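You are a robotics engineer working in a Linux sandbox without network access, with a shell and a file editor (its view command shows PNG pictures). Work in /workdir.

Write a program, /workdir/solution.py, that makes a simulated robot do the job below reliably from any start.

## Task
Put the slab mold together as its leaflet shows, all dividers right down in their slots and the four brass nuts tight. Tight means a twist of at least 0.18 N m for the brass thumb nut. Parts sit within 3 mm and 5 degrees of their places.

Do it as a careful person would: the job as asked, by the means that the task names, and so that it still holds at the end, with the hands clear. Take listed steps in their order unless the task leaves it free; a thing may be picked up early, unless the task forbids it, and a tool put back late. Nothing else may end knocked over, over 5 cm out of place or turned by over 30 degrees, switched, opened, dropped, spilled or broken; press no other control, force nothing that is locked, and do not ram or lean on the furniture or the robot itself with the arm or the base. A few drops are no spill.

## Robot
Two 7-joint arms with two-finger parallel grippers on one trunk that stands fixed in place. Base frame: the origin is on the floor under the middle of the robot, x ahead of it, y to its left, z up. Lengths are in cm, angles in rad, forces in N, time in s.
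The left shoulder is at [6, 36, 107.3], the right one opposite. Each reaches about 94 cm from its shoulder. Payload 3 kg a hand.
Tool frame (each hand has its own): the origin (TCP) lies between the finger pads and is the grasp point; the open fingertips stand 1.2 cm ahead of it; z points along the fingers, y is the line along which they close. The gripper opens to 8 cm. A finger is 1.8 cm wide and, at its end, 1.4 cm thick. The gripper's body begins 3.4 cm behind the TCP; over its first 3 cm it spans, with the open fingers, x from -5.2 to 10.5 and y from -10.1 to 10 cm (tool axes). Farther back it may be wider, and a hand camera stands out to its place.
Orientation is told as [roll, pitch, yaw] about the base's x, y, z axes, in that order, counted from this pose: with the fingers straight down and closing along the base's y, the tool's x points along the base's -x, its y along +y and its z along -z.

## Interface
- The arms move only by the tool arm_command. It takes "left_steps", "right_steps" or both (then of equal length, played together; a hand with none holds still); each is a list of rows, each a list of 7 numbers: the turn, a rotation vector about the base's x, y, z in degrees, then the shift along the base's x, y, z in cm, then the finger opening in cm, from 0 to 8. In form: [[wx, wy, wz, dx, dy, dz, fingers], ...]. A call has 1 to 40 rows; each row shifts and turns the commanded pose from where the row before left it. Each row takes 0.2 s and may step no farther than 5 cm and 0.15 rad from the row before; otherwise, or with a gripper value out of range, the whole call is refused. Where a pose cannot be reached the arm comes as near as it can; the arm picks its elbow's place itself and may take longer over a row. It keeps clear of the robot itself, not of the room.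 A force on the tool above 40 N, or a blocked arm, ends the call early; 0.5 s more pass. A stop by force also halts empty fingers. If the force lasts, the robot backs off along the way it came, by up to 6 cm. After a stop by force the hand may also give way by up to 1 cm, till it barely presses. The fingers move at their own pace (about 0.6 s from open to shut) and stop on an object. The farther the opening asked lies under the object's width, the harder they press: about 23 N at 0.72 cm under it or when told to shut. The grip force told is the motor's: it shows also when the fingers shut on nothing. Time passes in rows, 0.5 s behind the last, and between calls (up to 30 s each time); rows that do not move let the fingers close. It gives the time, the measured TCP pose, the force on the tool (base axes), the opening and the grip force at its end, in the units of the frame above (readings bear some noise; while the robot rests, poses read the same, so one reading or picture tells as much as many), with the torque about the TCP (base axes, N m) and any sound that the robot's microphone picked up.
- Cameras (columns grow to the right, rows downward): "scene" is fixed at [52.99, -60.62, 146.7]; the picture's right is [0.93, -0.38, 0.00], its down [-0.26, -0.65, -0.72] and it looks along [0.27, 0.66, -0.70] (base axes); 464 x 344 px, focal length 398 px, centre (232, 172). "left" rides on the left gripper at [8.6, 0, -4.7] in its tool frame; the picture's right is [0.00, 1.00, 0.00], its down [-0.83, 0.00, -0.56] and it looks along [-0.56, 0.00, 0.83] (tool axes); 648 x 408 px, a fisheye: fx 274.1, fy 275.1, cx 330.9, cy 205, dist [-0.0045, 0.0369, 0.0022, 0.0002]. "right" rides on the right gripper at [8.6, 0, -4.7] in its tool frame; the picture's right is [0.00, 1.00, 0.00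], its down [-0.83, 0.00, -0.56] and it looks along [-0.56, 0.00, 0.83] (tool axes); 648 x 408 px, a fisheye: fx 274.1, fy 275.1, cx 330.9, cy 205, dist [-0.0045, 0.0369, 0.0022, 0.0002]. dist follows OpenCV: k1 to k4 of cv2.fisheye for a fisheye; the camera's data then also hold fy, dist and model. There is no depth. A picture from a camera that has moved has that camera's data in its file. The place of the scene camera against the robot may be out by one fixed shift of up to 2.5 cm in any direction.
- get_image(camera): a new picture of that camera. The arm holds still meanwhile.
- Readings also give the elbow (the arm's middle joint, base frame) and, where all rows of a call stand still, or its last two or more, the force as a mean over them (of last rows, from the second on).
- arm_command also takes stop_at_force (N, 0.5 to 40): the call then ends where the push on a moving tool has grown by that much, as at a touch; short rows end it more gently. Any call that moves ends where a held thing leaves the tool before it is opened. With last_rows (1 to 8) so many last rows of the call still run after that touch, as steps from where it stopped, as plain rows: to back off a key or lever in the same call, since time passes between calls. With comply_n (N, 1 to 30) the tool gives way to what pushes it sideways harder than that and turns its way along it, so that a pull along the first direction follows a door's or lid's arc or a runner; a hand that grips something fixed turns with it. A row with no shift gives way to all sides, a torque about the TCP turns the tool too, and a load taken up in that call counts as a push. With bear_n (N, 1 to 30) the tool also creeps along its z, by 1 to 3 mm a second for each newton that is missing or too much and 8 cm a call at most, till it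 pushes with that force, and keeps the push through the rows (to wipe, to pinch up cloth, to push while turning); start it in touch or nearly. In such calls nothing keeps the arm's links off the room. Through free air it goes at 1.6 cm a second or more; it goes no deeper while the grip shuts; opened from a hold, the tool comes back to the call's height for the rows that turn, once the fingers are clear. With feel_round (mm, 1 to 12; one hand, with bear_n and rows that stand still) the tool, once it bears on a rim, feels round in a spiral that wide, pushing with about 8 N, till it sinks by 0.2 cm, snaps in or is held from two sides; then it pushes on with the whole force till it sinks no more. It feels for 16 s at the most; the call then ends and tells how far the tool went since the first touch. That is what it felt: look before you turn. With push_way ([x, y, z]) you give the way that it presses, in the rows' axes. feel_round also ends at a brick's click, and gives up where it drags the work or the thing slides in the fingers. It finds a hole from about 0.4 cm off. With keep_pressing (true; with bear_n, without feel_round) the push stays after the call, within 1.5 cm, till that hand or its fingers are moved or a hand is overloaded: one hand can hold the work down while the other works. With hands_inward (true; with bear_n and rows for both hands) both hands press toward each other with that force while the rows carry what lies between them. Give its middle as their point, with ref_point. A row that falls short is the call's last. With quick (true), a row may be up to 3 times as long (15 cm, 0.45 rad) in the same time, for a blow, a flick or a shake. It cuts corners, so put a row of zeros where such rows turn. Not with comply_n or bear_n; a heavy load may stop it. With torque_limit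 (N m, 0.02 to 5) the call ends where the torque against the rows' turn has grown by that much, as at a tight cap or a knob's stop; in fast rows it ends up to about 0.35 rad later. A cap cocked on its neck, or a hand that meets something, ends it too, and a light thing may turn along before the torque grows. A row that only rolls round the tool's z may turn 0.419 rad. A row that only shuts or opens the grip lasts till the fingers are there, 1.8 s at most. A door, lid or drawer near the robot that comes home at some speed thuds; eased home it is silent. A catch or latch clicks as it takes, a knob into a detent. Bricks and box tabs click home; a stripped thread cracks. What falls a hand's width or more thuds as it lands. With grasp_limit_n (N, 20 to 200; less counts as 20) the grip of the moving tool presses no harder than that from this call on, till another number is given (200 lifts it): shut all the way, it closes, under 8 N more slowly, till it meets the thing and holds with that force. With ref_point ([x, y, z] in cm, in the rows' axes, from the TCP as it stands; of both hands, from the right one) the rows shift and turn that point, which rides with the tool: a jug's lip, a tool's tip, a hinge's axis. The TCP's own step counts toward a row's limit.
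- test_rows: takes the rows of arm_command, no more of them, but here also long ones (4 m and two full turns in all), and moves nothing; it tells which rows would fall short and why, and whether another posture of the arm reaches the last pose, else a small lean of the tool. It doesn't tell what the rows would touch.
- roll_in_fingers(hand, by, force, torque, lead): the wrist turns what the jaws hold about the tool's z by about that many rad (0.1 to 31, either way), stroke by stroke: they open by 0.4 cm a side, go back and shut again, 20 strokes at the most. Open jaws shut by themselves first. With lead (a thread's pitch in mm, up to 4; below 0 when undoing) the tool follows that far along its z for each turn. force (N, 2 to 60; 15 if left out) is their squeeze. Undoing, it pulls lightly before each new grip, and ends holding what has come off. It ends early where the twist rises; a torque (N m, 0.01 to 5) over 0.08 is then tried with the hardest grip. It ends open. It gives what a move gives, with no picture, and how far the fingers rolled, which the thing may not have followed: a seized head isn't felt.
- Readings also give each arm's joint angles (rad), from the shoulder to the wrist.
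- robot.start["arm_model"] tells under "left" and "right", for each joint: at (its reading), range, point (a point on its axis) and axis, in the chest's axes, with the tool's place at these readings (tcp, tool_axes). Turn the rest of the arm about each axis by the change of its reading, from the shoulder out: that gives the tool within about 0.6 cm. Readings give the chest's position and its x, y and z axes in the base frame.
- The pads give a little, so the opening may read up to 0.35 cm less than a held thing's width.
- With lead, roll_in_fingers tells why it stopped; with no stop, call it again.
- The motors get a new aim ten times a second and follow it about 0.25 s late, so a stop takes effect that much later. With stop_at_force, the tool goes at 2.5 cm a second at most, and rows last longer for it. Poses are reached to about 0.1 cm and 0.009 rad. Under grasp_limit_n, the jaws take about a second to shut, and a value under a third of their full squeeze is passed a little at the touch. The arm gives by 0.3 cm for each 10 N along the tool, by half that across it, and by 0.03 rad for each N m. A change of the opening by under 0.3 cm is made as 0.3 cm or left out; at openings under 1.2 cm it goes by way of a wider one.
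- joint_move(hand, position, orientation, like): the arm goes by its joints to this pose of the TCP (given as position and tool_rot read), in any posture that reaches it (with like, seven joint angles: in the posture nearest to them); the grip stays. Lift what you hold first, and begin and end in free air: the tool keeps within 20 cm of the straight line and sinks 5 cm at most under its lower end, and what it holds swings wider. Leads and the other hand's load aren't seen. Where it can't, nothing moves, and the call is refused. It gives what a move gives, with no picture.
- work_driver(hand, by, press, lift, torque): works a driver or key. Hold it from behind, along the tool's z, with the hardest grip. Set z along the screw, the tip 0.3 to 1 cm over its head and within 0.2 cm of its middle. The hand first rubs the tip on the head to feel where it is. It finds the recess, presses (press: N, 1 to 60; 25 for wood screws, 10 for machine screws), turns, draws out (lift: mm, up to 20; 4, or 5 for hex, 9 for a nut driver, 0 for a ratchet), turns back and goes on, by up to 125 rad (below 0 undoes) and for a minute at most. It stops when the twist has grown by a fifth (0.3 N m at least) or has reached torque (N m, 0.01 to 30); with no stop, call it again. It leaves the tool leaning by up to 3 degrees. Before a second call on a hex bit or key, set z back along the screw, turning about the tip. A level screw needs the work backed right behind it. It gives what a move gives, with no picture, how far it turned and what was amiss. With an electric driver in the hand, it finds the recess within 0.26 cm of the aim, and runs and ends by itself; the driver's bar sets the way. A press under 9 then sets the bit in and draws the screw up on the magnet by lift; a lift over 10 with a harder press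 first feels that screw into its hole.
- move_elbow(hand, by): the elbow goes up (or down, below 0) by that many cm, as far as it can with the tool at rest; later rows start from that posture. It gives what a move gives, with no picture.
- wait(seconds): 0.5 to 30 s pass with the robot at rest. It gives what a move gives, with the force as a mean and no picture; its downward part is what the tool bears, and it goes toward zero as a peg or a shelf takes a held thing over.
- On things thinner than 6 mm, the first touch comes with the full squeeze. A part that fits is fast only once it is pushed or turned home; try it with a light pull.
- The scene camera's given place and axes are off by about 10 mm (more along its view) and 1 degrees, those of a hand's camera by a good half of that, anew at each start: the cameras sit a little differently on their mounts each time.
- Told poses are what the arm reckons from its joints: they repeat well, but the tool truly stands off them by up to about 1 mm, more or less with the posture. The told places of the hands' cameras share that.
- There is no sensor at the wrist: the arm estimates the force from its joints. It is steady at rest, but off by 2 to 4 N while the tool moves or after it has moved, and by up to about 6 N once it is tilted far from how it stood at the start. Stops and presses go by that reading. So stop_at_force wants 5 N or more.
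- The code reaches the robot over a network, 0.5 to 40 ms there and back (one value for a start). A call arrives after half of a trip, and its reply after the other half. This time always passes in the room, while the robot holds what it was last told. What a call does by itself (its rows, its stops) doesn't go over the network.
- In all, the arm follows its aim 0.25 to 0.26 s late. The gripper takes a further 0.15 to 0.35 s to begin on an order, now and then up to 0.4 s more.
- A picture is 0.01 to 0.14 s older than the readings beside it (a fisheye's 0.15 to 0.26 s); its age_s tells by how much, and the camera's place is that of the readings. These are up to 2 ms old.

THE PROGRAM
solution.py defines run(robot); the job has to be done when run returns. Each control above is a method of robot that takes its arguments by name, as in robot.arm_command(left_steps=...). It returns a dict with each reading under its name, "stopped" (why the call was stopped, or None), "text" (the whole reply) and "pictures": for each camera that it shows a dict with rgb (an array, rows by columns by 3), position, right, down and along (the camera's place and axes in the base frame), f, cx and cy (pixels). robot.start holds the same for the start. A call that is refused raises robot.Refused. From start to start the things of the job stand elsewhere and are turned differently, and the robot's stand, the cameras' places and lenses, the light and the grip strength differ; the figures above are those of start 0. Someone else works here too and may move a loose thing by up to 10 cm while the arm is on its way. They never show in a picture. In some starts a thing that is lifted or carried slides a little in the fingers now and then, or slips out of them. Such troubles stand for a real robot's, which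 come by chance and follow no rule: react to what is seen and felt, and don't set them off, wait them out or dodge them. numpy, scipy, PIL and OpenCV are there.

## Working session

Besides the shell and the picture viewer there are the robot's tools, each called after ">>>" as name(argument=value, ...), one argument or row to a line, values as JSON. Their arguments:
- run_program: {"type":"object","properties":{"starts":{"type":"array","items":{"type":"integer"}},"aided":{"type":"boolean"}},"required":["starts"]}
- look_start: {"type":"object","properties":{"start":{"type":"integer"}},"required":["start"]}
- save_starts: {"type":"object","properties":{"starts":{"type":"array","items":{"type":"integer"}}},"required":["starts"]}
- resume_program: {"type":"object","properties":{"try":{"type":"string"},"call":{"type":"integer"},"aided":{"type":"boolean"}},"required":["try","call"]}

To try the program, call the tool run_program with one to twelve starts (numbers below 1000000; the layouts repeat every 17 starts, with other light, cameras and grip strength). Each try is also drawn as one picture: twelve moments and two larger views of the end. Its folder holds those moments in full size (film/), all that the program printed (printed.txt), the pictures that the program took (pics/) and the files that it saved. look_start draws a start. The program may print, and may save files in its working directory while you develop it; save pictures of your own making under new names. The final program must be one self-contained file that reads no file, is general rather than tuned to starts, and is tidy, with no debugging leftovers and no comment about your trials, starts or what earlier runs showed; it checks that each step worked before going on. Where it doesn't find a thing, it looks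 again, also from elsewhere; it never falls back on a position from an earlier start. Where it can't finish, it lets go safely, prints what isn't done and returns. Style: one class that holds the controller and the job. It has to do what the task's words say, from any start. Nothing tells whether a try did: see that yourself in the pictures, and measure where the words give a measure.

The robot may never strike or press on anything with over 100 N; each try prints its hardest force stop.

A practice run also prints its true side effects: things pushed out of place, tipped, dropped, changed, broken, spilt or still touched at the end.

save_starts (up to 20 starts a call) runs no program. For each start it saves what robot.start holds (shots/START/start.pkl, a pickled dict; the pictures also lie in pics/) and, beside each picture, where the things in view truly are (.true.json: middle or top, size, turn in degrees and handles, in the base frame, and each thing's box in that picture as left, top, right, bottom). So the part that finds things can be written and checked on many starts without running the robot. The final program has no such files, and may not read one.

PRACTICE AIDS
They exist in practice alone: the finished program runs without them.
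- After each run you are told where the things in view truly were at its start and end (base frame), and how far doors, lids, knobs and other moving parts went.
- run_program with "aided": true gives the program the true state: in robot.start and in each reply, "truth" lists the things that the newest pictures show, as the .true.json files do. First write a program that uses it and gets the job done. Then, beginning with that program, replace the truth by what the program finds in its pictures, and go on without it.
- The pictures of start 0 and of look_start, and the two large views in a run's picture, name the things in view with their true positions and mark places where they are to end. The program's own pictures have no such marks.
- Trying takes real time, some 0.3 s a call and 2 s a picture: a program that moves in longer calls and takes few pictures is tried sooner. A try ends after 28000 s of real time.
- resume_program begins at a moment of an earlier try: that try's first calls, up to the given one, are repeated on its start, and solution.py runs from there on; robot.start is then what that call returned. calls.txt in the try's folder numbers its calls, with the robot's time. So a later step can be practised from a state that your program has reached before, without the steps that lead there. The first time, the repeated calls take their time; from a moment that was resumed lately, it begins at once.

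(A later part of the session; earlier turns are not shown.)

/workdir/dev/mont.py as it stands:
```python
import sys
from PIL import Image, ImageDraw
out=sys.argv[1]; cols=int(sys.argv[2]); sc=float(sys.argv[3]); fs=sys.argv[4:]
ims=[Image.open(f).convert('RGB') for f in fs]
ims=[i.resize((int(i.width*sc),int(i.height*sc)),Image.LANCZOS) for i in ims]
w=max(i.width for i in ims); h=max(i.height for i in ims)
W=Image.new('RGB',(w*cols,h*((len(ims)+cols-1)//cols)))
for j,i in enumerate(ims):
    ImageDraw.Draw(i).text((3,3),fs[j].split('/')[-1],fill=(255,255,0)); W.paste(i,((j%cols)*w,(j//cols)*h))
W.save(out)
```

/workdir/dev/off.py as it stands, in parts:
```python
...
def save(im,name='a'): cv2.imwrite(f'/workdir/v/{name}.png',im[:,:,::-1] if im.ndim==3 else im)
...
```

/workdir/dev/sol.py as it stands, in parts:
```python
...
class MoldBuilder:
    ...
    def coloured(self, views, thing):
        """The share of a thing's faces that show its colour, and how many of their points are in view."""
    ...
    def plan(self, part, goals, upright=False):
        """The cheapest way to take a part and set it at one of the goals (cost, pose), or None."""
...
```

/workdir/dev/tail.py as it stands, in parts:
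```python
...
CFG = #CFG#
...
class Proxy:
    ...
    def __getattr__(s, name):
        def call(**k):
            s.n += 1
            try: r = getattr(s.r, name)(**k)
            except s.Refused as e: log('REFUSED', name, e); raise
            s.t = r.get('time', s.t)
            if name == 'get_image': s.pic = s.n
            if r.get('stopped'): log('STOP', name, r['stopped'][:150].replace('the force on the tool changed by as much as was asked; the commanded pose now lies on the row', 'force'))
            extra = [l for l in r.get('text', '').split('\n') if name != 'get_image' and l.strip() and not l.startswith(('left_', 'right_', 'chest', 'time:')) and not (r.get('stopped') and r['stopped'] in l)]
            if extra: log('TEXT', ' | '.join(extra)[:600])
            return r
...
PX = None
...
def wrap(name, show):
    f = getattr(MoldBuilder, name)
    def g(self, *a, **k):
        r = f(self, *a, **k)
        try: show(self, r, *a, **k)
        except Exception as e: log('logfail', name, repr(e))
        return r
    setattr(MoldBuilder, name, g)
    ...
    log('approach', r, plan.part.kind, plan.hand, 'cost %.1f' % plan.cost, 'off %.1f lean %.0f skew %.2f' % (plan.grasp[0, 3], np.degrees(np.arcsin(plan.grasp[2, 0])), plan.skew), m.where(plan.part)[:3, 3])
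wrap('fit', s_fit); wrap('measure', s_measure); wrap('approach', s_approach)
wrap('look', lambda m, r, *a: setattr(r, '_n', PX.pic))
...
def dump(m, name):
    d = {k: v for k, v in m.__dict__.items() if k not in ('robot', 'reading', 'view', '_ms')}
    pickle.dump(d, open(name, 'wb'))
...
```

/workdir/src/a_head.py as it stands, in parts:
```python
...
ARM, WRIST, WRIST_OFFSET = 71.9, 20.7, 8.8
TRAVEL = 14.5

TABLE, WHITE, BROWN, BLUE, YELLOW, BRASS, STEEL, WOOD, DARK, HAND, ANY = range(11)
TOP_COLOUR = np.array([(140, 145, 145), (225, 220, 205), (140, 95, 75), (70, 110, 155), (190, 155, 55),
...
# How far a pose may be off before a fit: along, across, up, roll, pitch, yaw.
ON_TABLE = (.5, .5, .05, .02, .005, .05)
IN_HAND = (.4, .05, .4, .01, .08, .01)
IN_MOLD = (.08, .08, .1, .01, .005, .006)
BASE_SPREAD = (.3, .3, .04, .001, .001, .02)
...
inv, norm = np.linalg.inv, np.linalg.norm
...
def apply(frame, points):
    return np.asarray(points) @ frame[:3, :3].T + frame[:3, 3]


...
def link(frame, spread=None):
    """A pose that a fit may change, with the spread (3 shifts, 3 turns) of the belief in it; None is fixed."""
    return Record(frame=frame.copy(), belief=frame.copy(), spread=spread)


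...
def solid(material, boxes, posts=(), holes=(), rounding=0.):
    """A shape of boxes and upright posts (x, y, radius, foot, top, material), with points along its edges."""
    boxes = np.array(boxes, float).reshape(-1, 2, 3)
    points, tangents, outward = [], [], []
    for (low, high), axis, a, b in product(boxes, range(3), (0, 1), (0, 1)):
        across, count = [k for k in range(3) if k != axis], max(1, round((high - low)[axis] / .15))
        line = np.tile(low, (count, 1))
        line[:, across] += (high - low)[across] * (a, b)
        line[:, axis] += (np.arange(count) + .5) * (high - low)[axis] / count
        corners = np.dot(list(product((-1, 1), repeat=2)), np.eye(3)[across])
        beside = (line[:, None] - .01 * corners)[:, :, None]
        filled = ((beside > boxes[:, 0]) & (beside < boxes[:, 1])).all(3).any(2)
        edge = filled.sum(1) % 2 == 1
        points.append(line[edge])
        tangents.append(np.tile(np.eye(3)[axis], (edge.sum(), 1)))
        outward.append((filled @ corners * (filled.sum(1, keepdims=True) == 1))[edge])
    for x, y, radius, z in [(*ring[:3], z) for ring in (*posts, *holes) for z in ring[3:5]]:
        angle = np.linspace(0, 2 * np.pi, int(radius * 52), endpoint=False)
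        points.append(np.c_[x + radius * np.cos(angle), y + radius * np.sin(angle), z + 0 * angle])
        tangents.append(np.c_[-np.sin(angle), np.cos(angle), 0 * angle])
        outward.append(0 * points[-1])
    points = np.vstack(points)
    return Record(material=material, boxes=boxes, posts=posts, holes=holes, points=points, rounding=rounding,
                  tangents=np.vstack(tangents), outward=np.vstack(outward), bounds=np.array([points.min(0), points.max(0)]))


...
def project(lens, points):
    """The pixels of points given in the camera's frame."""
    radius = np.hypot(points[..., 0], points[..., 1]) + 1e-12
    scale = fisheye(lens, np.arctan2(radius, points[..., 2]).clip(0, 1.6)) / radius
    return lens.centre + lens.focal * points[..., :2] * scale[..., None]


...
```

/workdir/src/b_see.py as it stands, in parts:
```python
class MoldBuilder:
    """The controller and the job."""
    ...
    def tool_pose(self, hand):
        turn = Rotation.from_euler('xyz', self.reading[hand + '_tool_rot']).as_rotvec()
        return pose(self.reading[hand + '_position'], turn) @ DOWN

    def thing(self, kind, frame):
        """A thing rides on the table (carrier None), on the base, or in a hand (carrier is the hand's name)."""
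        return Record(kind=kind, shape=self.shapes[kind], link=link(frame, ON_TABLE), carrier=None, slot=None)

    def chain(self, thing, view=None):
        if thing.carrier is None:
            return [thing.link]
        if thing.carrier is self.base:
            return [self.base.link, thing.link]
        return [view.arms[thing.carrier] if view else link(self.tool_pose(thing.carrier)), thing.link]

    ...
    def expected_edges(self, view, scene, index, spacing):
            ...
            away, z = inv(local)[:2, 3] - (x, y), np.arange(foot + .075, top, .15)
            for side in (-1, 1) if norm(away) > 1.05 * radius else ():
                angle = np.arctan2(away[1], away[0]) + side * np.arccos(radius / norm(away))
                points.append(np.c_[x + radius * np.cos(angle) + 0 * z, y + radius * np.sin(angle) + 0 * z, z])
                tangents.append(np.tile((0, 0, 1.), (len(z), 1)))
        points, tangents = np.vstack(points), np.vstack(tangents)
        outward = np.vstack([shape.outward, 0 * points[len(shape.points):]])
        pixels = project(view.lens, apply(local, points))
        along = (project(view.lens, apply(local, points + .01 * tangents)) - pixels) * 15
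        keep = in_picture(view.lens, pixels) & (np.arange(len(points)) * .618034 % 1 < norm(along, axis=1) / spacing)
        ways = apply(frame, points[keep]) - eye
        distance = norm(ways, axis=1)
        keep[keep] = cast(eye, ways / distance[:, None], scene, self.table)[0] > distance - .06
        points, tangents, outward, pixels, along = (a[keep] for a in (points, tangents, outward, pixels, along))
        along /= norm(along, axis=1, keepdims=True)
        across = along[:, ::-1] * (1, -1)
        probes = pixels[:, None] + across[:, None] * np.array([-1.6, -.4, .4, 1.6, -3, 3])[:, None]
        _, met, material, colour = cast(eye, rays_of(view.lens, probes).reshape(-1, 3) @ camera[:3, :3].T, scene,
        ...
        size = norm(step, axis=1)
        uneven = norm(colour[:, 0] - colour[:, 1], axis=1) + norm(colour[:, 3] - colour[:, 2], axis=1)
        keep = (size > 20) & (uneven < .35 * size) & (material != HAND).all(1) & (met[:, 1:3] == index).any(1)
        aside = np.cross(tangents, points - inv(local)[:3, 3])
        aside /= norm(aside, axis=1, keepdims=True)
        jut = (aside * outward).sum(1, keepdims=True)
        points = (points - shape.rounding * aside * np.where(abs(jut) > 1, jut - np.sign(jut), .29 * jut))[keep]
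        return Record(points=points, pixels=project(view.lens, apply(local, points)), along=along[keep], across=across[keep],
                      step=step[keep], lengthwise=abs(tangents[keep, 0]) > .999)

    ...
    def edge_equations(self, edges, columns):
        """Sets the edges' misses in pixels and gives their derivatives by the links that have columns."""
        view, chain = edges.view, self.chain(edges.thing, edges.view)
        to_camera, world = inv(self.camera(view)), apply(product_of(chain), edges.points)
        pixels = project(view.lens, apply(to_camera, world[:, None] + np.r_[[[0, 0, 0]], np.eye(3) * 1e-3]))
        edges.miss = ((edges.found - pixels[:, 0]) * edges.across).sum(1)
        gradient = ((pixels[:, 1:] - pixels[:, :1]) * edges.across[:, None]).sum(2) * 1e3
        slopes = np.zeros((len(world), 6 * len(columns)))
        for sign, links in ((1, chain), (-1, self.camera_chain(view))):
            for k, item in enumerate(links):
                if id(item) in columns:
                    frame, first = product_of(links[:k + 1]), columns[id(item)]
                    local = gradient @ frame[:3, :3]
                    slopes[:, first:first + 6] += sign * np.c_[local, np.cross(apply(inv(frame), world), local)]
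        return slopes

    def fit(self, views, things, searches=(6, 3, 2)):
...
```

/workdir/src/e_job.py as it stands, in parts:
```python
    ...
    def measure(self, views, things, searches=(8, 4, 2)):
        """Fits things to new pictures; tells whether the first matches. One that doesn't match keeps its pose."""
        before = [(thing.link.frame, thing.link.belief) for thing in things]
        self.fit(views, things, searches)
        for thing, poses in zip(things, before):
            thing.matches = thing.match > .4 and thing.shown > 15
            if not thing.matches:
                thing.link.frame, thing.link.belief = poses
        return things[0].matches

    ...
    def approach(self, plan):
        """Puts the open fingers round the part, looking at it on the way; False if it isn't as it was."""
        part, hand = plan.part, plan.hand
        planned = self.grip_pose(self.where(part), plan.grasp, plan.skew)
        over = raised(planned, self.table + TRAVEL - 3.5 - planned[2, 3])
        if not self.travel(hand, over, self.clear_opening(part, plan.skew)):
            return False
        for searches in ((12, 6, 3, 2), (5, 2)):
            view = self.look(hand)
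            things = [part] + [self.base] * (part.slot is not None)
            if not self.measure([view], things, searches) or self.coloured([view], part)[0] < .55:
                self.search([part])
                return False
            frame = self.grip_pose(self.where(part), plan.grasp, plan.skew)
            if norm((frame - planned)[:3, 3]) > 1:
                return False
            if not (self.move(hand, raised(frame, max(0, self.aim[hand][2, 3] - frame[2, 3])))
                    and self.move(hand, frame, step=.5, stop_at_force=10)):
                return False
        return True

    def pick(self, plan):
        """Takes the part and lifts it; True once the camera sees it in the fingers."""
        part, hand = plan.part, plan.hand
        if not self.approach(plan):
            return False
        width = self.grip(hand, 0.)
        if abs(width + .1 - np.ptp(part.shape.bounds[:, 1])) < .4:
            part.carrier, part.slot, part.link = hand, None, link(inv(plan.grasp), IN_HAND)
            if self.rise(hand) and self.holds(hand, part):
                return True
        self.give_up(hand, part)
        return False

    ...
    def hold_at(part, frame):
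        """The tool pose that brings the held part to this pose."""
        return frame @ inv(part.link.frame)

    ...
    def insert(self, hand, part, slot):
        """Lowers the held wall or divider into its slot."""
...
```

```bash
cd /workdir && sed -i "s/not l.startswith(('left_', 'right_', 'chest', 'time:'))/not l.startswith(('left_', 'right_', 'chest', 'time:')) and 'joints allow' not in l/" dev/tail.py && grep -v "joints allow" runs/009_start0/log.txt | grep -v " grip " | awk '$1>200' | cut -c1-190 | head -100
```

```text
201 272s approach True short left cost 4.2 off 4.1 lean -15 skew 0.00 [63.65 -2.09 73.96]
206 279s   measure True short[left] m0.85 n65 [-0.02 0.01 -0.01 0.09 -0.34 -0.02]
212 285s   measure True short[left] m0.85 n75 [-0.01 0.01 -0.01 0.10 -0.35 -0.07]
221 299s   measure True long[B] m0.79 n359 [-0.03 6.95 2.29 -0.05 -0.04 -0.16] b76/462[0.00 0.00 0.05 0.00]
225 304s   measure True long[B] m0.51 n190 [-0.03 6.97 2.26 -0.31 0.15 -0.17] b62/21[0.00 -0.00 0.03 0.00]
227 306s approach True long left cost 0.9 off 0.0 lean 0 skew 0.00 [73.04  6.71 76.15]
234 320s   measure True base[T] m0.69 n524 [66.60 6.99 73.89 0.08 -0.04 90.10] l86/367[0.13 0.04 0.13 -0.03]
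234 320s === STEP 2 the second long wall
240 328s   measure True long[T] m0.64 n362 [82.93 24.25 73.93 -0.19 0.16 2.58]
244 334s   measure True long[T] m0.55 n227 [82.97 24.11 73.91 -2.30 -0.16 2.57]
246 336s approach True long left cost 2.0 off -0.0 lean -5 skew 0.00 [82.97 24.11 73.91]
251 342s   measure True long[left] m0.83 n164 [-0.07 -0.04 0.04 -0.64 0.14 -0.01]
259 351s   measure True base[T] m0.73 n337 [66.58 7.03 73.87 0.07 0.04 90.08] l64/1522[0.11 0.06 0.13 0.02]
261 353s   measure True long[left] m0.79 n151 [-0.07 -0.03 0.04 -0.51 0.15 0.02]
287 377s   lined up [0.05 0.04 0.07 0.05 -0.04 0.05]
288 379s STOP arm_command stopped in row 4 (left hand): force's line, as far along as th
288 379s NOT ARRIVED left [73.37  6.79 83.72] [73.5, 6.96, 84.5]  [-3.0, -1.6, 0.1]
288 379s   lowered False [0.03 0.04 0.69 0.03 -0.04 0.67] h 4.70 F [-3.0, -1.6, 0.1] M [0.26, -0.29, 0.06]
290 380s   measure True long[left] m0.76 n167 [-0.08 -0.04 0.04 -0.71 0.13 0.04]
298 387s   measure True base[T] m0.79 n336 [66.57 7.02 73.86 0.09 0.05 90.08] l64/1517[0.11 0.04 0.13 0.00]
300 388s   measure True long[left] m0.74 n164 [-0.08 -0.03 0.05 -0.55 0.18 0.03]
312 401s   lined up [-0.03 0.04 -0.03 -0.03 -0.03 -0.00]
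313 402s   lowered True [-0.03 0.13 0.08 -0.03 0.06 0.11] h 4.70 F [-2.6, -1.3, -1.3] M [0.22, -0.24, -0.06]
315 403s   measure True long[left] m0.73 n166 [-0.08 -0.03 0.04 -0.59 0.15 0.04]
316 406s   lowered True [-0.02 0.10 -0.10 -0.02 0.03 -0.06] h 2.70 F [-0.8, -1.2, 0.5] M [0.23, -0.07, 0.06]
318 407s   measure True long[left] m0.76 n166 [-0.07 -0.05 0.03 -0.81 0.17 0.01]
319 411s   lowered True [-0.01 0.03 0.14 -0.01 0.03 0.17] h -0.05 F [-0.2, -1.3, 2.2] M [0.32, -0.11, 0.13]
321 412s   measure True long[left] m0.74 n167 [-0.07 -0.05 0.02 -0.83 0.20 0.02]
324 417s === STEP 3 short wall 1
328 421s   measure True short[B] m0.72 n253 [0.01 1.96 2.28 -0.15 -0.21 179.98]
332 426s   measure True short[B] m0.70 n216 [-0.08 1.91 2.26 -0.43 0.01 -180.01]
334 428s approach True short left cost 3.3 off -0.0 lean -5 skew 0.00 [64.69  6.92 76.16]
339 434s   measure True short[left] m0.84 n151 [-0.15 -0.05 -0.07 -0.70 0.13 -0.11]
347 442s   measure True base[T] m0.77 n776 [66.51 6.98 73.90 0.14 -0.09 90.06] l88/1221[0.11 0.02 0.06 0.06] l89/1273[0.04 0.01 0.05 0.04]
349 444s   measure True short[left] m0.90 n144 [-0.15 -0.02 -0.07 -0.31 0.10 -0.03]
357 453s   lined up [-0.00 -0.02 -0.03 -0.01 -0.02 0.02]
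358 455s   lowered True [-0.00 -0.04 -0.05 -0.00 -0.04 0.00] h 3.46 F [-0.9, -0.7, 0.1] M [0.03, -0.12, 0.03]
360 456s   measure True short[left] m0.85 n128 [-0.14 -0.02 -0.07 -0.27 0.08 -0.08]
361 458s   lowered True [-0.02 -0.05 -0.03 -0.02 -0.06 0.03] h 1.46 F [-1.7, -1.1, -0.9] M [0.16, -0.15, -0.12]
363 460s   measure True short[left] m0.80 n104 [-0.12 0.00 -0.08 -0.01 0.02 0.02]
364 462s   lowered True [0.01 -0.04 0.08 0.01 -0.02 0.10] h 0.01 F [-2.7, -0.1, 4.3] M [0.09, -0.14, -0.09]
366 463s   measure True short[left] m0.70 n70 [-0.03 -0.01 -0.11 -0.01 -0.35 -0.13]
369 468s === STEP 4 short wall 2
375 475s   measure True short[B] m0.61 n239 [0.14 -2.10 2.25 -0.17 -0.08 0.12]
379 480s   measure True short[B] m0.75 n220 [0.02 -2.09 2.25 0.22 0.60 0.06]
381 482s approach True short left cost 1.4 off 0.0 lean 0 skew 0.00 [68.64  7.04 76.14]
386 488s   measure True short[left] m0.78 n158 [0.18 -0.00 -0.02 0.13 -0.43 0.08]
394 496s   measure True base[T] m0.77 n892 [66.55 7.07 73.92 -0.13 -0.03 90.04] l90/1145[0.02 0.05 0.06 0.09] l94/1136[0.11 -0.02 0.02 -0.08] s88/625[-0.12 -0.09 0.09 -0.51]
396 498s   measure True short[left] m0.91 n153 [0.19 0.02 -0.02 0.18 -0.64 -0.08]
402 506s   lined up [-0.02 -0.00 -0.06 -0.02 -0.01 -0.00]
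403 507s   lowered True [0.02 0.04 0.00 0.02 0.03 0.01] h 3.47 F [-0.3, -3.2, -0.1] M [0.25, 0.04, 0.0]
405 508s   measure True short[left] m0.73 n139 [0.19 0.01 -0.03 0.13 -0.67 0.00]
406 511s   lowered True [-0.05 -0.02 0.00 -0.05 -0.01 0.02] h 1.47 F [-0.7, -1.0, -1.2] M [0.23, -0.17, 0.0]
408 512s   measure True short[left] m0.70 n105 [0.17 -0.00 -0.04 0.03 -0.55 0.01]
409 514s   lowered True [-0.01 -0.02 0.09 -0.01 -0.01 0.10] h 0.02 F [-0.7, -0.3, 2.9] M [0.09, 0.03, 0.08]
411 516s   measure True short[left] m0.73 n87 [0.14 -0.01 -0.05 0.05 -0.51 0.12]
414 521s === STEP 5 long divider 1
419 528s   measure True blue[T] m0.62 n262 [71.46 -14.74 74.51 -0.24 0.31 176.49]
423 532s   measure True blue[T] m0.66 n194 [71.40 -14.72 74.48 0.31 0.06 176.46]
425 534s approach True blue right cost 1.3 off 0.0 lean 0 skew 0.00 [ 71.4  -14.72  74.48]
430 540s   measure True blue[right] m0.78 n255 [0.70 0.09 0.10 0.60 -6.02 -0.50]
438 549s   measure True base[T] m0.52 n73 [66.56 7.06 73.93 0.02 -0.02 89.74] l58/1176[-0.05 0.05 0.06 0.28] l92/1175[0.07 -0.00 -0.04 0.37] s87/530[-0.16 -0.03 -0.05 -0.25] s50/9![0.00 0.00
440 551s   measure True blue[right] m0.82 n211 [0.78 0.08 0.17 0.52 -5.60 -0.54]
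454 565s   lined up [0.01 -0.01 0.04 0.01 0.04 -0.05]
455 566s   lowered True [0.04 -0.07 0.02 0.04 0.00 -0.03] h 3.47 F [0.3, 0.4, 1.4] M [-0.12, 0.1, 0.1]
457 568s   measure True blue[right] m0.50 n188 [0.15 0.07 0.04 -0.02 -1.20 -0.20]
465 574s   measure True base[T] m0.55 n72 [66.53 6.99 73.95 0.02 -0.01 89.71] l57/1196[-0.04 0.01 0.06 0.43] l84/1293[0.04 -0.00 -0.03 0.27] s78/614[-0.16 -0.05 -0.03 -0.17] s50/238[0.03 0.1
467 576s   measure True blue[right] m0.64 n184 [0.15 0.07 0.03 -0.06 -1.34 -0.24]
479 588s   lined up [-0.01 -0.03 0.09 -0.01 -0.00 0.01]
480 589s   lowered True [-0.04 0.02 0.21 -0.04 0.02 0.10] h 3.50 F [0.9, 0.4, 3.2] M [0.0, -0.19, 0.27]
482 590s   measure True blue[right] m0.58 n191 [-0.64 0.12 -0.04 0.55 5.14 0.43]
490 597s   measure True base[T] m0.60 n94 [66.52 7.08 73.90 0.03 -0.03 89.69] l56/1180[-0.11 0.04 0.06 0.31] l91/1289[0.14 -0.00 0.05 0.28] s64/548[-0.22 -0.11 -0.00 -0.46] s64/556[0.08 0.09
492 598s   measure True blue[right] m0.61 n190 [0.14 0.07 0.03 -0.02 -1.20 -0.25]
498 606s   lined up [0.01 -0.00 0.05 0.01 0.03 0.06]
499 607s   lowered True [0.06 0.13 0.09 0.06 0.09 0.01] h 3.44 F [0.9, 2.4, 1.2] M [-0.25, -0.19, 0.03]
501 608s   measure True blue[right] m0.60 n179 [-0.18 0.14 0.01 0.70 1.50 -0.01]
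509 614s   measure True base[T] m0.57 n70 [66.55 7.07 73.92 0.03 -0.03 89.73] l56/1195[-0.07 0.08 0.04 0.21] l90/1266[0.09 -0.02 0.00 0.30] s65/675[-0.24 -0.03 -0.04 -0.12] s75/273[0.12 0.04
511 616s   measure True blue[right] m0.66 n171 [0.10 0.06 0.02 -0.08 -0.84 -0.22]
529 634s   lined up [-0.03 0.04 0.03 -0.03 -0.02 -0.03]
530 635s   lowered True [-0.05 0.07 0.18 -0.05 0.04 0.02] h 3.46 F [2.0, 0.9, 4.9] M [-0.22, 0.14, 0.0]
532 636s   measure True blue[right] m0.68 n164 [0.01 0.15 0.02 1.01 -0.03 -0.16]
533 638s STOP arm_command stopped in row 6 (right hand): force's line, as far along as t
533 638s NOT ARRIVED right [64.14  6.97 82.38] [64.3, 7.0, 84.15]  [0.9, 1.0, 1.1]
533 638s   lowered False [-0.12 0.11 1.80 -0.13 0.18 1.30] h 1.46 F [0.9, 1.0, 1.1] M [-0.19, -0.09, 0.01]
535 639s   measure True blue[right] m0.61 n180 [-0.38 0.13 0.05 0.98 4.64 0.08]
543 645s   measure True base[T] m0.65 n84 [66.62 7.01 73.93 0.04 -0.04 90.00] l56/1179[0.05 0.13 0.04 -0.01] l89/1319[-0.07 -0.09 -0.02 -0.03] s82/487[-0.26 0.09 -0.03 -0.04] s79/405[0.22 -0
545 647s   measure True blue[right] m0.63 n173 [-0.20 0.07 0.03 0.01 2.94 -0.28]
553 656s   lined up [0.01 -0.02 -0.01 0.01 0.01 0.02]
554 658s   lowered True [0.04 0.10 0.10 0.04 0.04 0.01] h 3.48 F [0.8, 1.6, 3.4] M [-0.12, -0.2, -0.09]
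556 659s   measure True blue[right] m0.77 n245 [0.04 0.13 0.06 1.03 0.91 -0.26]
556 659s FAILED Traceback (most recent call last):
  File "solution.py", line 1148, in run
    step()
    ~~~~^^
  File "solution.py", line 1063, in <lambda>
    yield f'{NAME[kind]} {number}', lambda kind=kind, slot=slot: self.install(kind, slot)
                                                                 ~~~~~~~~~~~~^^^^^^^^^^^^
  File "solution.py", line 993, in install
    raise RuntimeError('insert failed')
RuntimeError: insert failed
```

```bash
cd /workdir && ls runs/009_start0/fit | tr '\n' ' '; python3 dev/mont.py v/a.png 2 0.62 runs/009_start0/fit/{430,435,440,457}_right.jpg
```

```text
108_left.jpg 112_left.jpg 119_left.jpg 124_left.jpg 127_left.jpg 129_left.jpg 152_left.jpg 155_left.jpg 158_left.jpg 167_left.jpg 171_left.jpg 178_left.jpg 184_left.jpg 195_left.jpg 199_left.jpg 206_left.jpg 212_left.jpg 221_left.jpg 225_left.jpg 234_left.jpg 240_left.jpg 244_left.jpg 251_left.jpg 256_left.jpg 259_left.jpg 261_left.jpg 290_left.jpg 295_left.jpg 298_left.jpg 300_left.jpg 315_left.jpg 318_left.jpg 321_left.jpg 328_left.jpg 332_left.jpg 339_left.jpg 344_left.jpg 347_left.jpg 349_left.jpg 360_left.jpg 363_left.jpg 366_left.jpg 375_left.jpg 379_left.jpg 386_left.jpg 391_left.jpg 394_left.jpg 396_left.jpg 405_left.jpg 408_left.jpg 411_left.jpg 419_right.jpg 423_right.jpg 430_right.jpg 435_right.jpg 438_right.jpg 440_right.jpg 457_right.jpg 462_right.jpg 465_right.jpg 467_right.jpg 482_right.jpg 487_right.jpg 490_right.jpg 492_right.jpg 501_right.jpg 506_right.jpg 509_right.jpg 511_right.jpg 532_right.jpg 535_right.jpg 540_right.jpg 543_right.jpg 545_right.jpg 556_right.jpg 
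```

View /workdir/v/a.png

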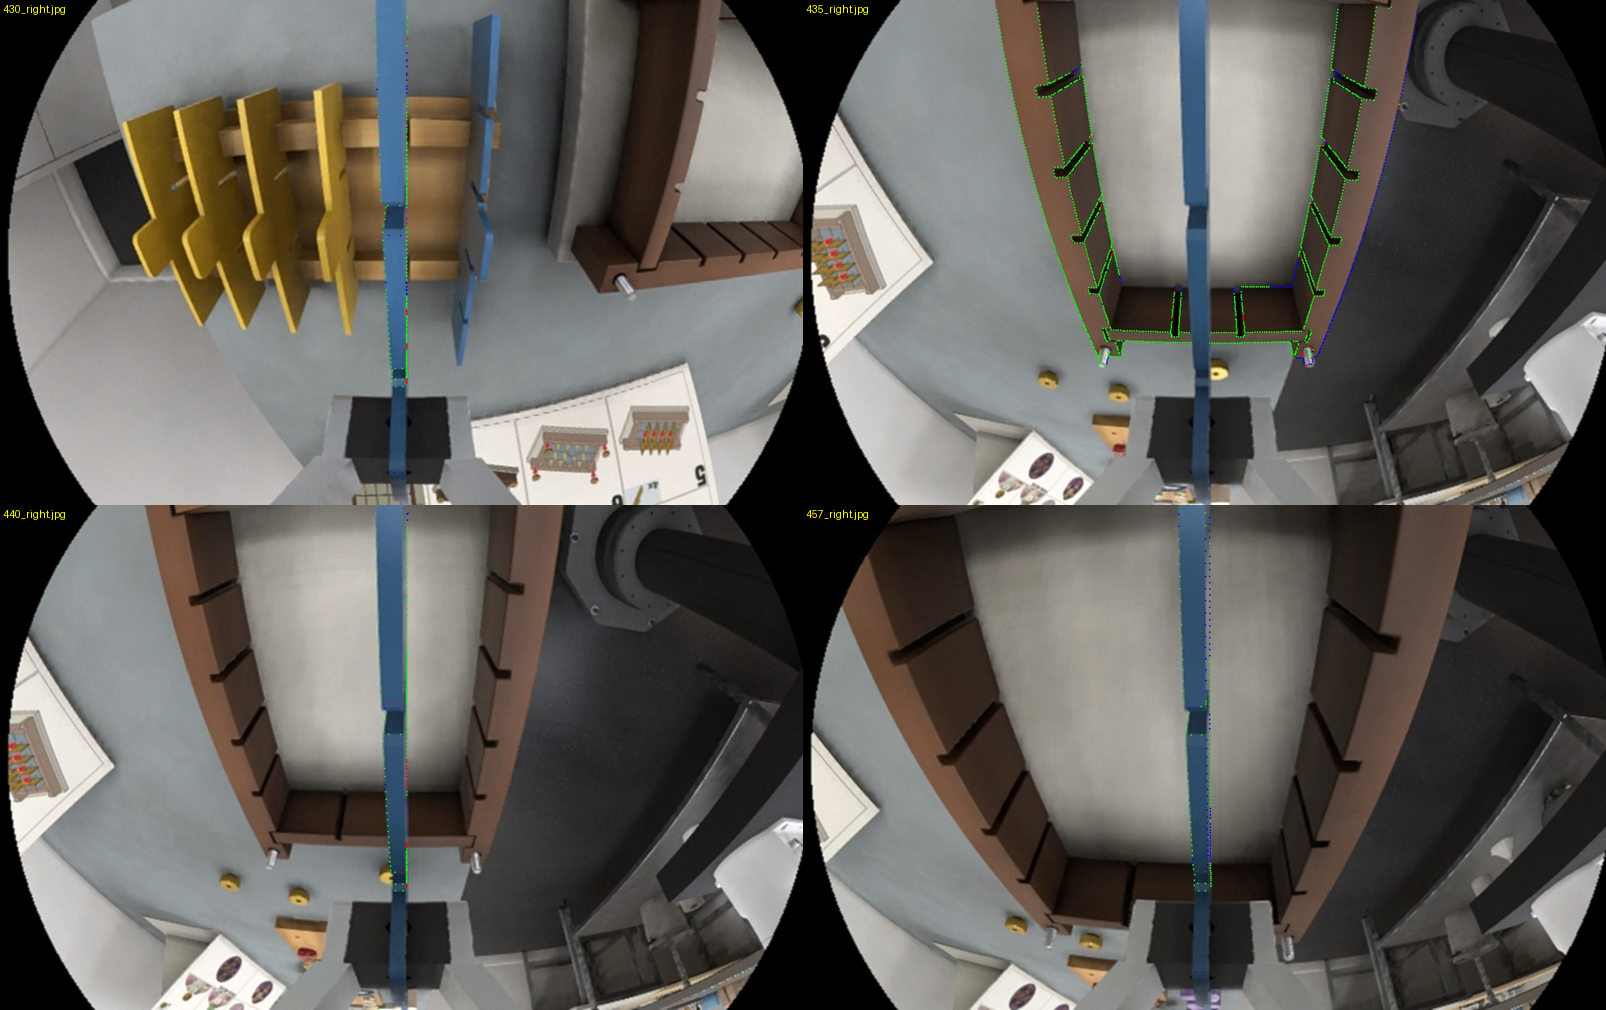

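```bash
cd /workdir && grep -v "joints allow" runs/009_start3/log.txt | cut -c1-170 | awk '$1>100' | grep -v "lowered True\|lined up" | head -75
```

```text
101 117s found missing [] b(80,7)81 l(76,30)79 l(70,24)71 s(68,-15)90 s(66,1)84 b(80,-11)68 b(81,-15)68 y(83,-28)83 y(81,-18)63 y(82,-24)76 y(82,-21)67 n(92,26)91 n(73,38
101 117s found missing [] b(80,7)81 l(76,30)79 l(70,24)71 s(68,-15)90 s(66,1)84 b(80,-11)68 b(81,-15)68 y(83,-28)83 y(81,-18)63 y(82,-24)76 y(82,-21)67 n(92,26)91 n(73,38
101 117s === STEP 0 the first long wall
108 160s   measure True long[T] m0.54 n376 [75.62 30.32 74.14 0.11 -0.11 8.15]
112 166s   measure True long[T] m0.64 n216 [75.62 30.00 74.14 -4.28 -0.09 8.17]
114 168s approach True long left cost 0.8 off 0.0 lean 0 skew 0.00 [75.62 30.   74.14]
115 170s grip left 0.0 1.81 43.2
119 175s   measure True long[left] m0.57 n142 [0.09 0.04 0.16 -0.32 0.05 0.22]
127 185s   measure True base[T] m0.63 n842 [79.99 6.63 74.07 -0.02 0.02 89.96]
129 186s   measure True long[left] m0.64 n154 [0.09 0.04 0.16 -0.65 -0.23 0.07]
134 194s STOP arm_command stopped in row 6 (left hand): force's line, as far along as th
134 194s NOT ARRIVED left [73.11  6.63 83.93] [73.18, 6.58, 84.53]  [-0.4, -1.4, 0.0]
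134 194s   lowered False [0.02 -0.02 0.62 0.02 0.02 0.61] h 4.73 F [-0.4, -1.4, 0.0] M [0.27, 0.06, 0.04]
136 195s   measure True long[left] m0.64 n149 [0.08 0.05 0.16 -0.40 0.09 0.18]
144 201s   measure True base[T] m0.65 n851 [79.97 6.65 74.06 0.03 0.01 89.97]
146 203s   measure True long[left] m0.66 n155 [0.08 0.04 0.15 -0.63 -0.21 0.08]
157 215s   measure True long[left] m0.71 n149 [0.09 0.05 0.16 -0.44 0.08 0.16]
160 219s   measure True long[left] m0.58 n148 [0.07 0.05 0.15 -0.43 0.32 0.13]
163 224s   measure True long[left] m0.63 n148 [-0.02 0.05 0.11 -0.52 0.18 0.07]
164 226s grip left 3.0 3.0 0.2
166 229s === STEP 1 drawing the base within reach
170 234s   measure True short[T] m0.60 n231 [66.44 0.69 74.07 0.11 -0.14 -85.94]
174 240s   measure True short[T] m0.51 n241 [66.47 0.60 74.11 -0.52 -0.80 -85.90]
176 242s approach True short left cost 0.5 off 0.0 lean 0 skew 0.00 [66.47  0.6  74.11]
177 244s grip left 0.0 1.18 43.3
181 248s   measure True short[left] m0.83 n164 [-0.19 -0.10 -0.02 -0.10 0.60 0.07]
185 252s   measure True short[left] m0.81 n160 [-0.20 -0.08 -0.01 -0.12 0.70 0.15]
188 259s grip left 2.4 2.41 0.0
194 265s   measure True long[B] m0.72 n350 [-0.02 6.87 2.28 0.23 -0.10 -0.02] b82/460[-0.00 0.00 0.08 0.00]
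198 270s   measure True long[B] m0.66 n214 [-0.02 6.96 2.23 -0.19 0.34 0.04] b91/190[0.00 -0.00 0.03 0.00]
200 272s approach True long left cost 0.9 off 0.0 lean 0 skew 0.00 [73.14  6.47 76.3 ]
201 274s grip left 0.0 1.81 43.2
203 282s grip left 3.0 3.0 0.0
207 286s   measure True base[T] m0.75 n504 [66.10 6.85 74.10 0.06 -0.06 90.28] l80/358[0.08 0.07 0.11 -0.16]
207 286s === STEP 2 the second long wall
213 294s   measure True long[T] m0.52 n460 [70.38 23.71 74.14 0.24 0.14 -179.54]
217 300s   measure True long[T] m0.61 n240 [70.35 23.65 74.12 -0.40 -0.78 -179.60]
219 302s approach True long left cost 1.8 off 0.1 lean 15 skew 0.00 [70.35 23.65 74.12]
220 304s grip left 0.0 1.81 43.4
224 308s   measure True long[left] m0.64 n179 [-0.05 -0.11 -0.16 -0.33 -0.09 0.11]
232 318s   measure True base[T] m0.76 n406 [66.09 6.83 74.08 0.02 -0.09 90.21] l56/1386[0.03 0.02 0.08 -0.11]
234 319s   measure True long[left] m0.71 n175 [-0.05 -0.05 -0.15 0.48 -0.53 0.25]
249 334s   measure True long[left] m0.75 n173 [-0.02 -0.06 -0.19 0.40 -0.60 0.15]
252 338s   measure True long[left] m0.77 n178 [-0.00 -0.06 -0.19 0.52 -0.77 0.12]
255 343s   measure True long[left] m0.44 n179 [0.04 -0.04 -0.21 0.71 -1.01 0.07]
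263 351s   measure True base[T] m0.77 n397 [66.09 6.84 74.07 0.01 -0.07 90.16] l57/1386[0.01 0.02 0.05 -0.06]
265 352s   measure True long[left] m0.74 n177 [-0.04 -0.05 -0.16 0.45 -0.59 0.19]
278 366s   measure True long[left] m0.71 n175 [-0.01 -0.06 -0.19 0.48 -0.75 0.13]
281 370s   measure True long[left] m0.71 n160 [0.01 -0.06 -0.20 0.57 -0.93 0.10]
284 374s   measure True long[left] m0.45 n178 [0.07 -0.04 -0.22 0.78 -1.13 0.06]
285 377s grip left 3.0 3.0 0.1
287 380s === STEP 3 short wall 1
291 384s   measure True short[B] m0.50 n244 [-0.02 1.89 2.24 -0.23 0.24 179.73]
295 389s   measure False short[B] m0.34 n232 [-0.02 1.89 2.24 -0.23 0.24 179.73]
351 454s found missing ['short'] b(66,7)77 s(68,-15)90 b(80,-11)68 b(81,-15)68 y(83,-28)83 y(81,-18)63 y(82,-24)76 y(82,-21)67 n(92,26)91 n(73,38)91 n(59,34)90 n(84,41)90
351 454s SEARCH done
351 454s approach False short left cost 1.1 off 0.0 lean 0 skew 0.00 [64.23  6.8  76.33]
357 474s   measure True short[T] m0.69 n247 [67.56 -14.87 74.12 -0.01 -0.09 -93.43]
361 480s   measure True short[T] m0.61 n116 [67.54 -15.00 74.16 -0.16 -0.13 -93.34]
423 548s found missing ['short'] b(66,7)77 b(80,-11)68 b(81,-15)68 y(83,-28)83 y(81,-18)63 y(82,-24)76 y(82,-21)67 n(92,26)91 n(73,38)91 n(59,34)90 n(84,41)90 h(81,-19)52
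423 548s SEARCH done
423 548s approach False short left cost 2.2 off -0.1 lean -20 skew 0.00 [ 67.54 -15.    74.16]
429 566s   measure True short[T] m0.65 n248 [67.56 -14.91 74.10 -0.01 -0.18 -93.36]
433 572s   measure True short[T] m0.60 n119 [67.58 -15.03 74.15 -0.31 -0.20 -93.31]
495 642s found missing ['short'] b(66,7)77 b(80,-11)68 b(81,-15)68 y(83,-28)83 y(81,-18)63 y(82,-24)76 y(82,-21)67 n(92,26)91 n(73,38)91 n(59,34)90 n(84,41)90 h(81,-19)52
495 642s SEARCH done
495 642s approach False short left cost 2.1 off -0.1 lean -20 skew 0.00 [ 67.58 -15.03  74.15]
501 663s   measure True short[T] m0.62 n249 [67.58 -14.91 74.10 0.19 -0.25 -93.35]
505 669s   measure True short[T] m0.62 n121 [67.56 -15.00 74.17 -0.05 -0.03 -93.33]
561 735s found missing ['short'] b(66,7)77 b(80,-11)68 b(81,-15)68 y(83,-28)83 y(81,-18)63 y(82,-24)76 y(82,-21)67 n(92,26)91 n(73,38)91 n(59,34)90 n(84,41)90 h(81,-19)52
561 735s SEARCH done
561 735s approach False short left cost 2.1 off -0.1 lean -20 skew 0.00 [ 67.56 -15.    74.17]
567 755s   measure True short[T] m0.68 n247 [67.58 -14.86 74.10 0.37 -0.46 -93.40]
571 761s   measure True short[T] m0.63 n117 [67.56 -14.99 74.17 -0.22 -0.30 -93.41]
633 832s found missing ['short'] b(66,7)77 b(80,-11)68 b(81,-15)68 y(83,-28)83 y(81,-18)63 y(82,-24)76 y(82,-21)67 n(92,26)91 n(73,38)91 n(59,34)90 n(84,41)90 h(81,-19)52
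```

```bash
cd /workdir && python3 dev/mont.py v/a.png 2 0.62 runs/009_start3/fit/{112,255,295,361}_left.jpg
```

```text
(no output)
```

View /workdir/v/a.png

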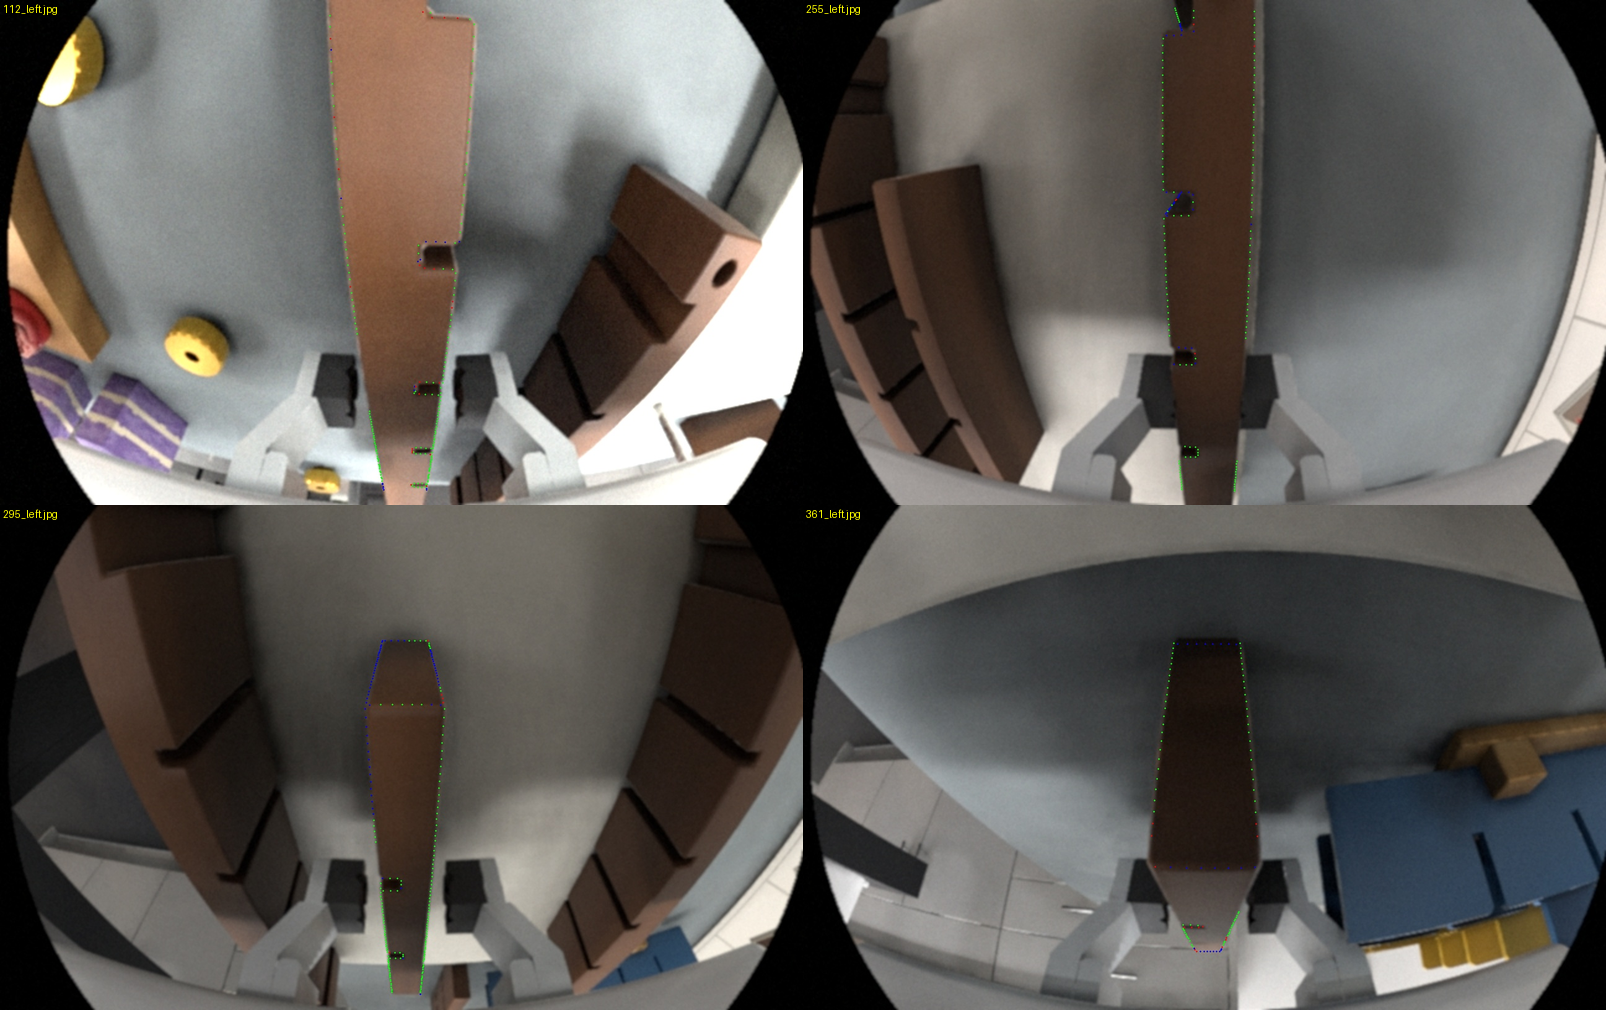

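```bash
cd /workdir && ls runs/009_start0/pics/*right.png | tail -24 | tr '\n' ' ' | sed 's#runs/009_start0/pics/##g'; python3 - <<'E'
from PIL import Image
import glob, numpy as np
fs=sorted(glob.glob('runs/009_start0/pics/*right.png'))[-23:]
sel=[fs[i] for i in (1,2,3,5,9,13,18,22)]
ims=[Image.open(f).convert('RGB').crop((297,0,347,408)).resize((150,1224),Image.BICUBIC) for f in sel]
W=Image.new('RGB',(155*len(ims),1224))
for k,i in enumerate(ims): W.paste(i,(155*k,0))
W.save('v/a.png')
E
```

```text
461_right.png 465_right.png 472_right.png 478_right.png 481_right.png 483_right.png 500_right.png 505_right.png 509_right.png 511_right.png 526_right.png 531_right.png 534_right.png 536_right.png 546_right.png 551_right.png 554_right.png 556_right.png 578_right.png 581_right.png 586_right.png 589_right.png 591_right.png 602_right.png 
```

View /workdir/v/a.png

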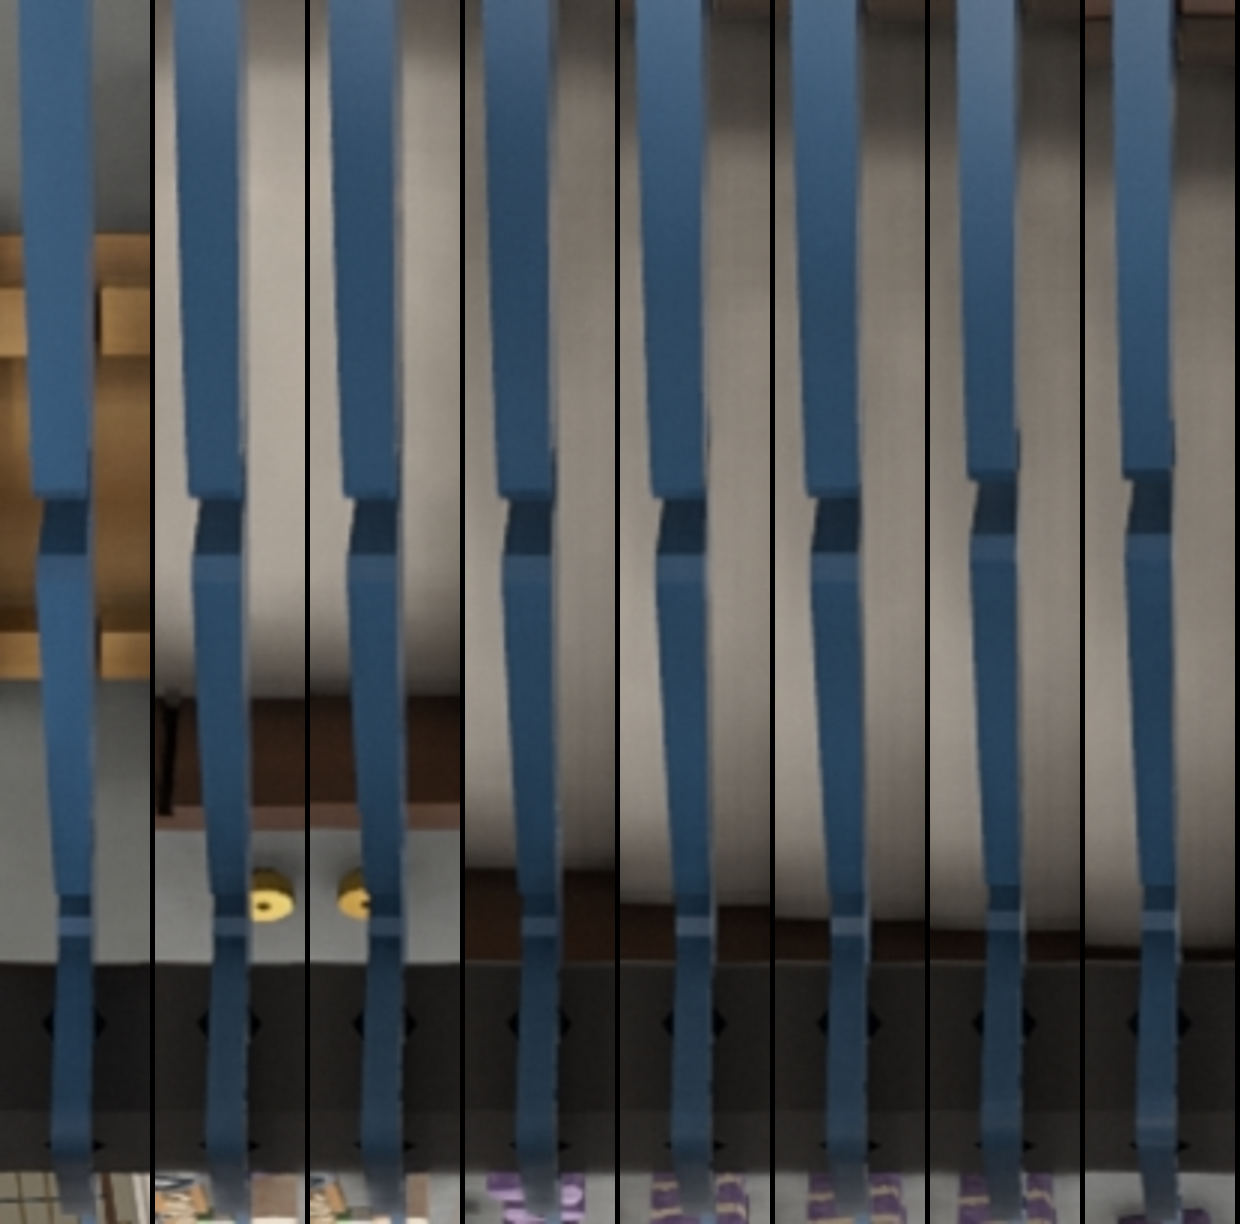

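```bash
cd /workdir && export OMP_NUM_THREADS=1 && cat > dev/ed.py <<'E'
class F:
    def __init__(s,p): s.p='/workdir/'+p; s.s=open(s.p).read()
    def rep(s,a,b):
        assert s.s.count(a)==1,(s.s.count(a),a); s.s=s.s.replace(a,b); return s
    def between(s,a,b,new):
        i=s.s.index(a); j=s.s.index(b,i) if b else len(s.s); s.s=s.s[:i]+new+s.s[j:]; return s
    def __enter__(s): return s
    def __exit__(s,t,*a):
        if t is None: open(s.p,'w').write(s.s)
E
python3 - <<'E'
import sys; sys.path.insert(0,'dev')
from ed import F
with F('src/a_head.py') as f:
    f.rep('''ON_TABLE = (.5, .5, .05, .02, .005, .05)
IN_HAND = (.4, .05, .4, .01, .08, .01)
''','''ON_TABLE = (.5, .5, .05, .006, .003, .05)
GRASPED = (.2, .15, .06, .002, .004, .002)
SLIPPED = (.3, .15, .2, .002, .1, .002)
''')
    f.rep("max(1, round((high - low)[axis] / .15))","max(1, round((high - low)[axis] / SPACING[axis]))")
    f.rep("TRAVEL = 14.5\n","TRAVEL = 14.5\nSPACING = np.array([.15, .06, .15])\n")
with F('src/b_see.py') as f:
    f.rep("link(self.tool_pose(thing.carrier)), thing.link]","link(self.tool_pose(thing.carrier)), thing.link, thing.grasp]")
    f.rep('''        along = (project(view.lens, apply(local, points + .01 * tangents)) - pixels) * 15
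''','''        along = (project(view.lens, apply(local, points + .1 * SPACING * tangents)) - pixels) * 10
''')
    f.rep("step=step[keep], lengthwise=abs(tangents[keep, 0]) > .999)","step=step[keep], lengthwise=abs(tangents[keep, 0]) > .999, crosswise=abs(tangents[keep, 1]) > .999)")
    f.rep('''        return slopes
''','''        if isinstance(edges.thing.carrier, str) and edges.thing.kind != 'nut':
            slopes[~edges.crosswise, columns[id(edges.thing.link)]:][:, :6:2] = 0
        return slopes
'''.replace("slopes[~edges.crosswise, columns[id(edges.thing.link)]:][:, :6:2] = 0","slopes[np.ix_(~edges.crosswise, columns[id(edges.thing.link)] + np.array([0, 2, 4]))] = 0"))
with F('src/e_job.py') as f:
    f.rep('''            part.carrier, part.slot, part.link = hand, None, link(inv(plan.grasp), IN_HAND)
''','''            part.carrier, part.slot, part.link, part.grasp = hand, None, link(np.eye(4), GRASPED), link(inv(plan.grasp))
''')
    f.rep("return frame @ inv(part.link.frame)","return frame @ inv(part.link.frame @ part.grasp.frame)")
    f.rep("if not self.measure([view], things, searches) or self.coloured([view], part)[0] < .55:","if not self.measure([view], things, searches):")
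    f.rep("thing.match > .4 and thing.shown > 15","thing.match > .2 and thing.shown > 15")
with F('dev/tail.py') as f:
    f.rep("wrap('fit', s_fit);",'''_measure = MoldBuilder.measure
def measure(m, views, things, searches=(8, 4, 2)):
    if CFG.get('dump'):
        os.makedirs('dump', exist_ok=True)
        d = {k: v for k, v in m.__dict__.items() if k not in ('robot', '_ms', 'clutter', 'reading')}
        d['reading'] = {k: v for k, v in m.reading.items() if k != 'pictures'}
        vs = [Record(**{**v.__dict__, 'image': np.float16(v.image), 'classes': None}) for v in views]
        pickle.dump((d, vs, things, searches), open('dump/%04d.pkl' % PX.n, 'wb'))
    return _measure(m, views, things, searches)
MoldBuilder.measure = measure
wrap('fit', s_fit);''')
E
python3 dev/build.py stop=11 dump=1
```

```text
(no output)
```

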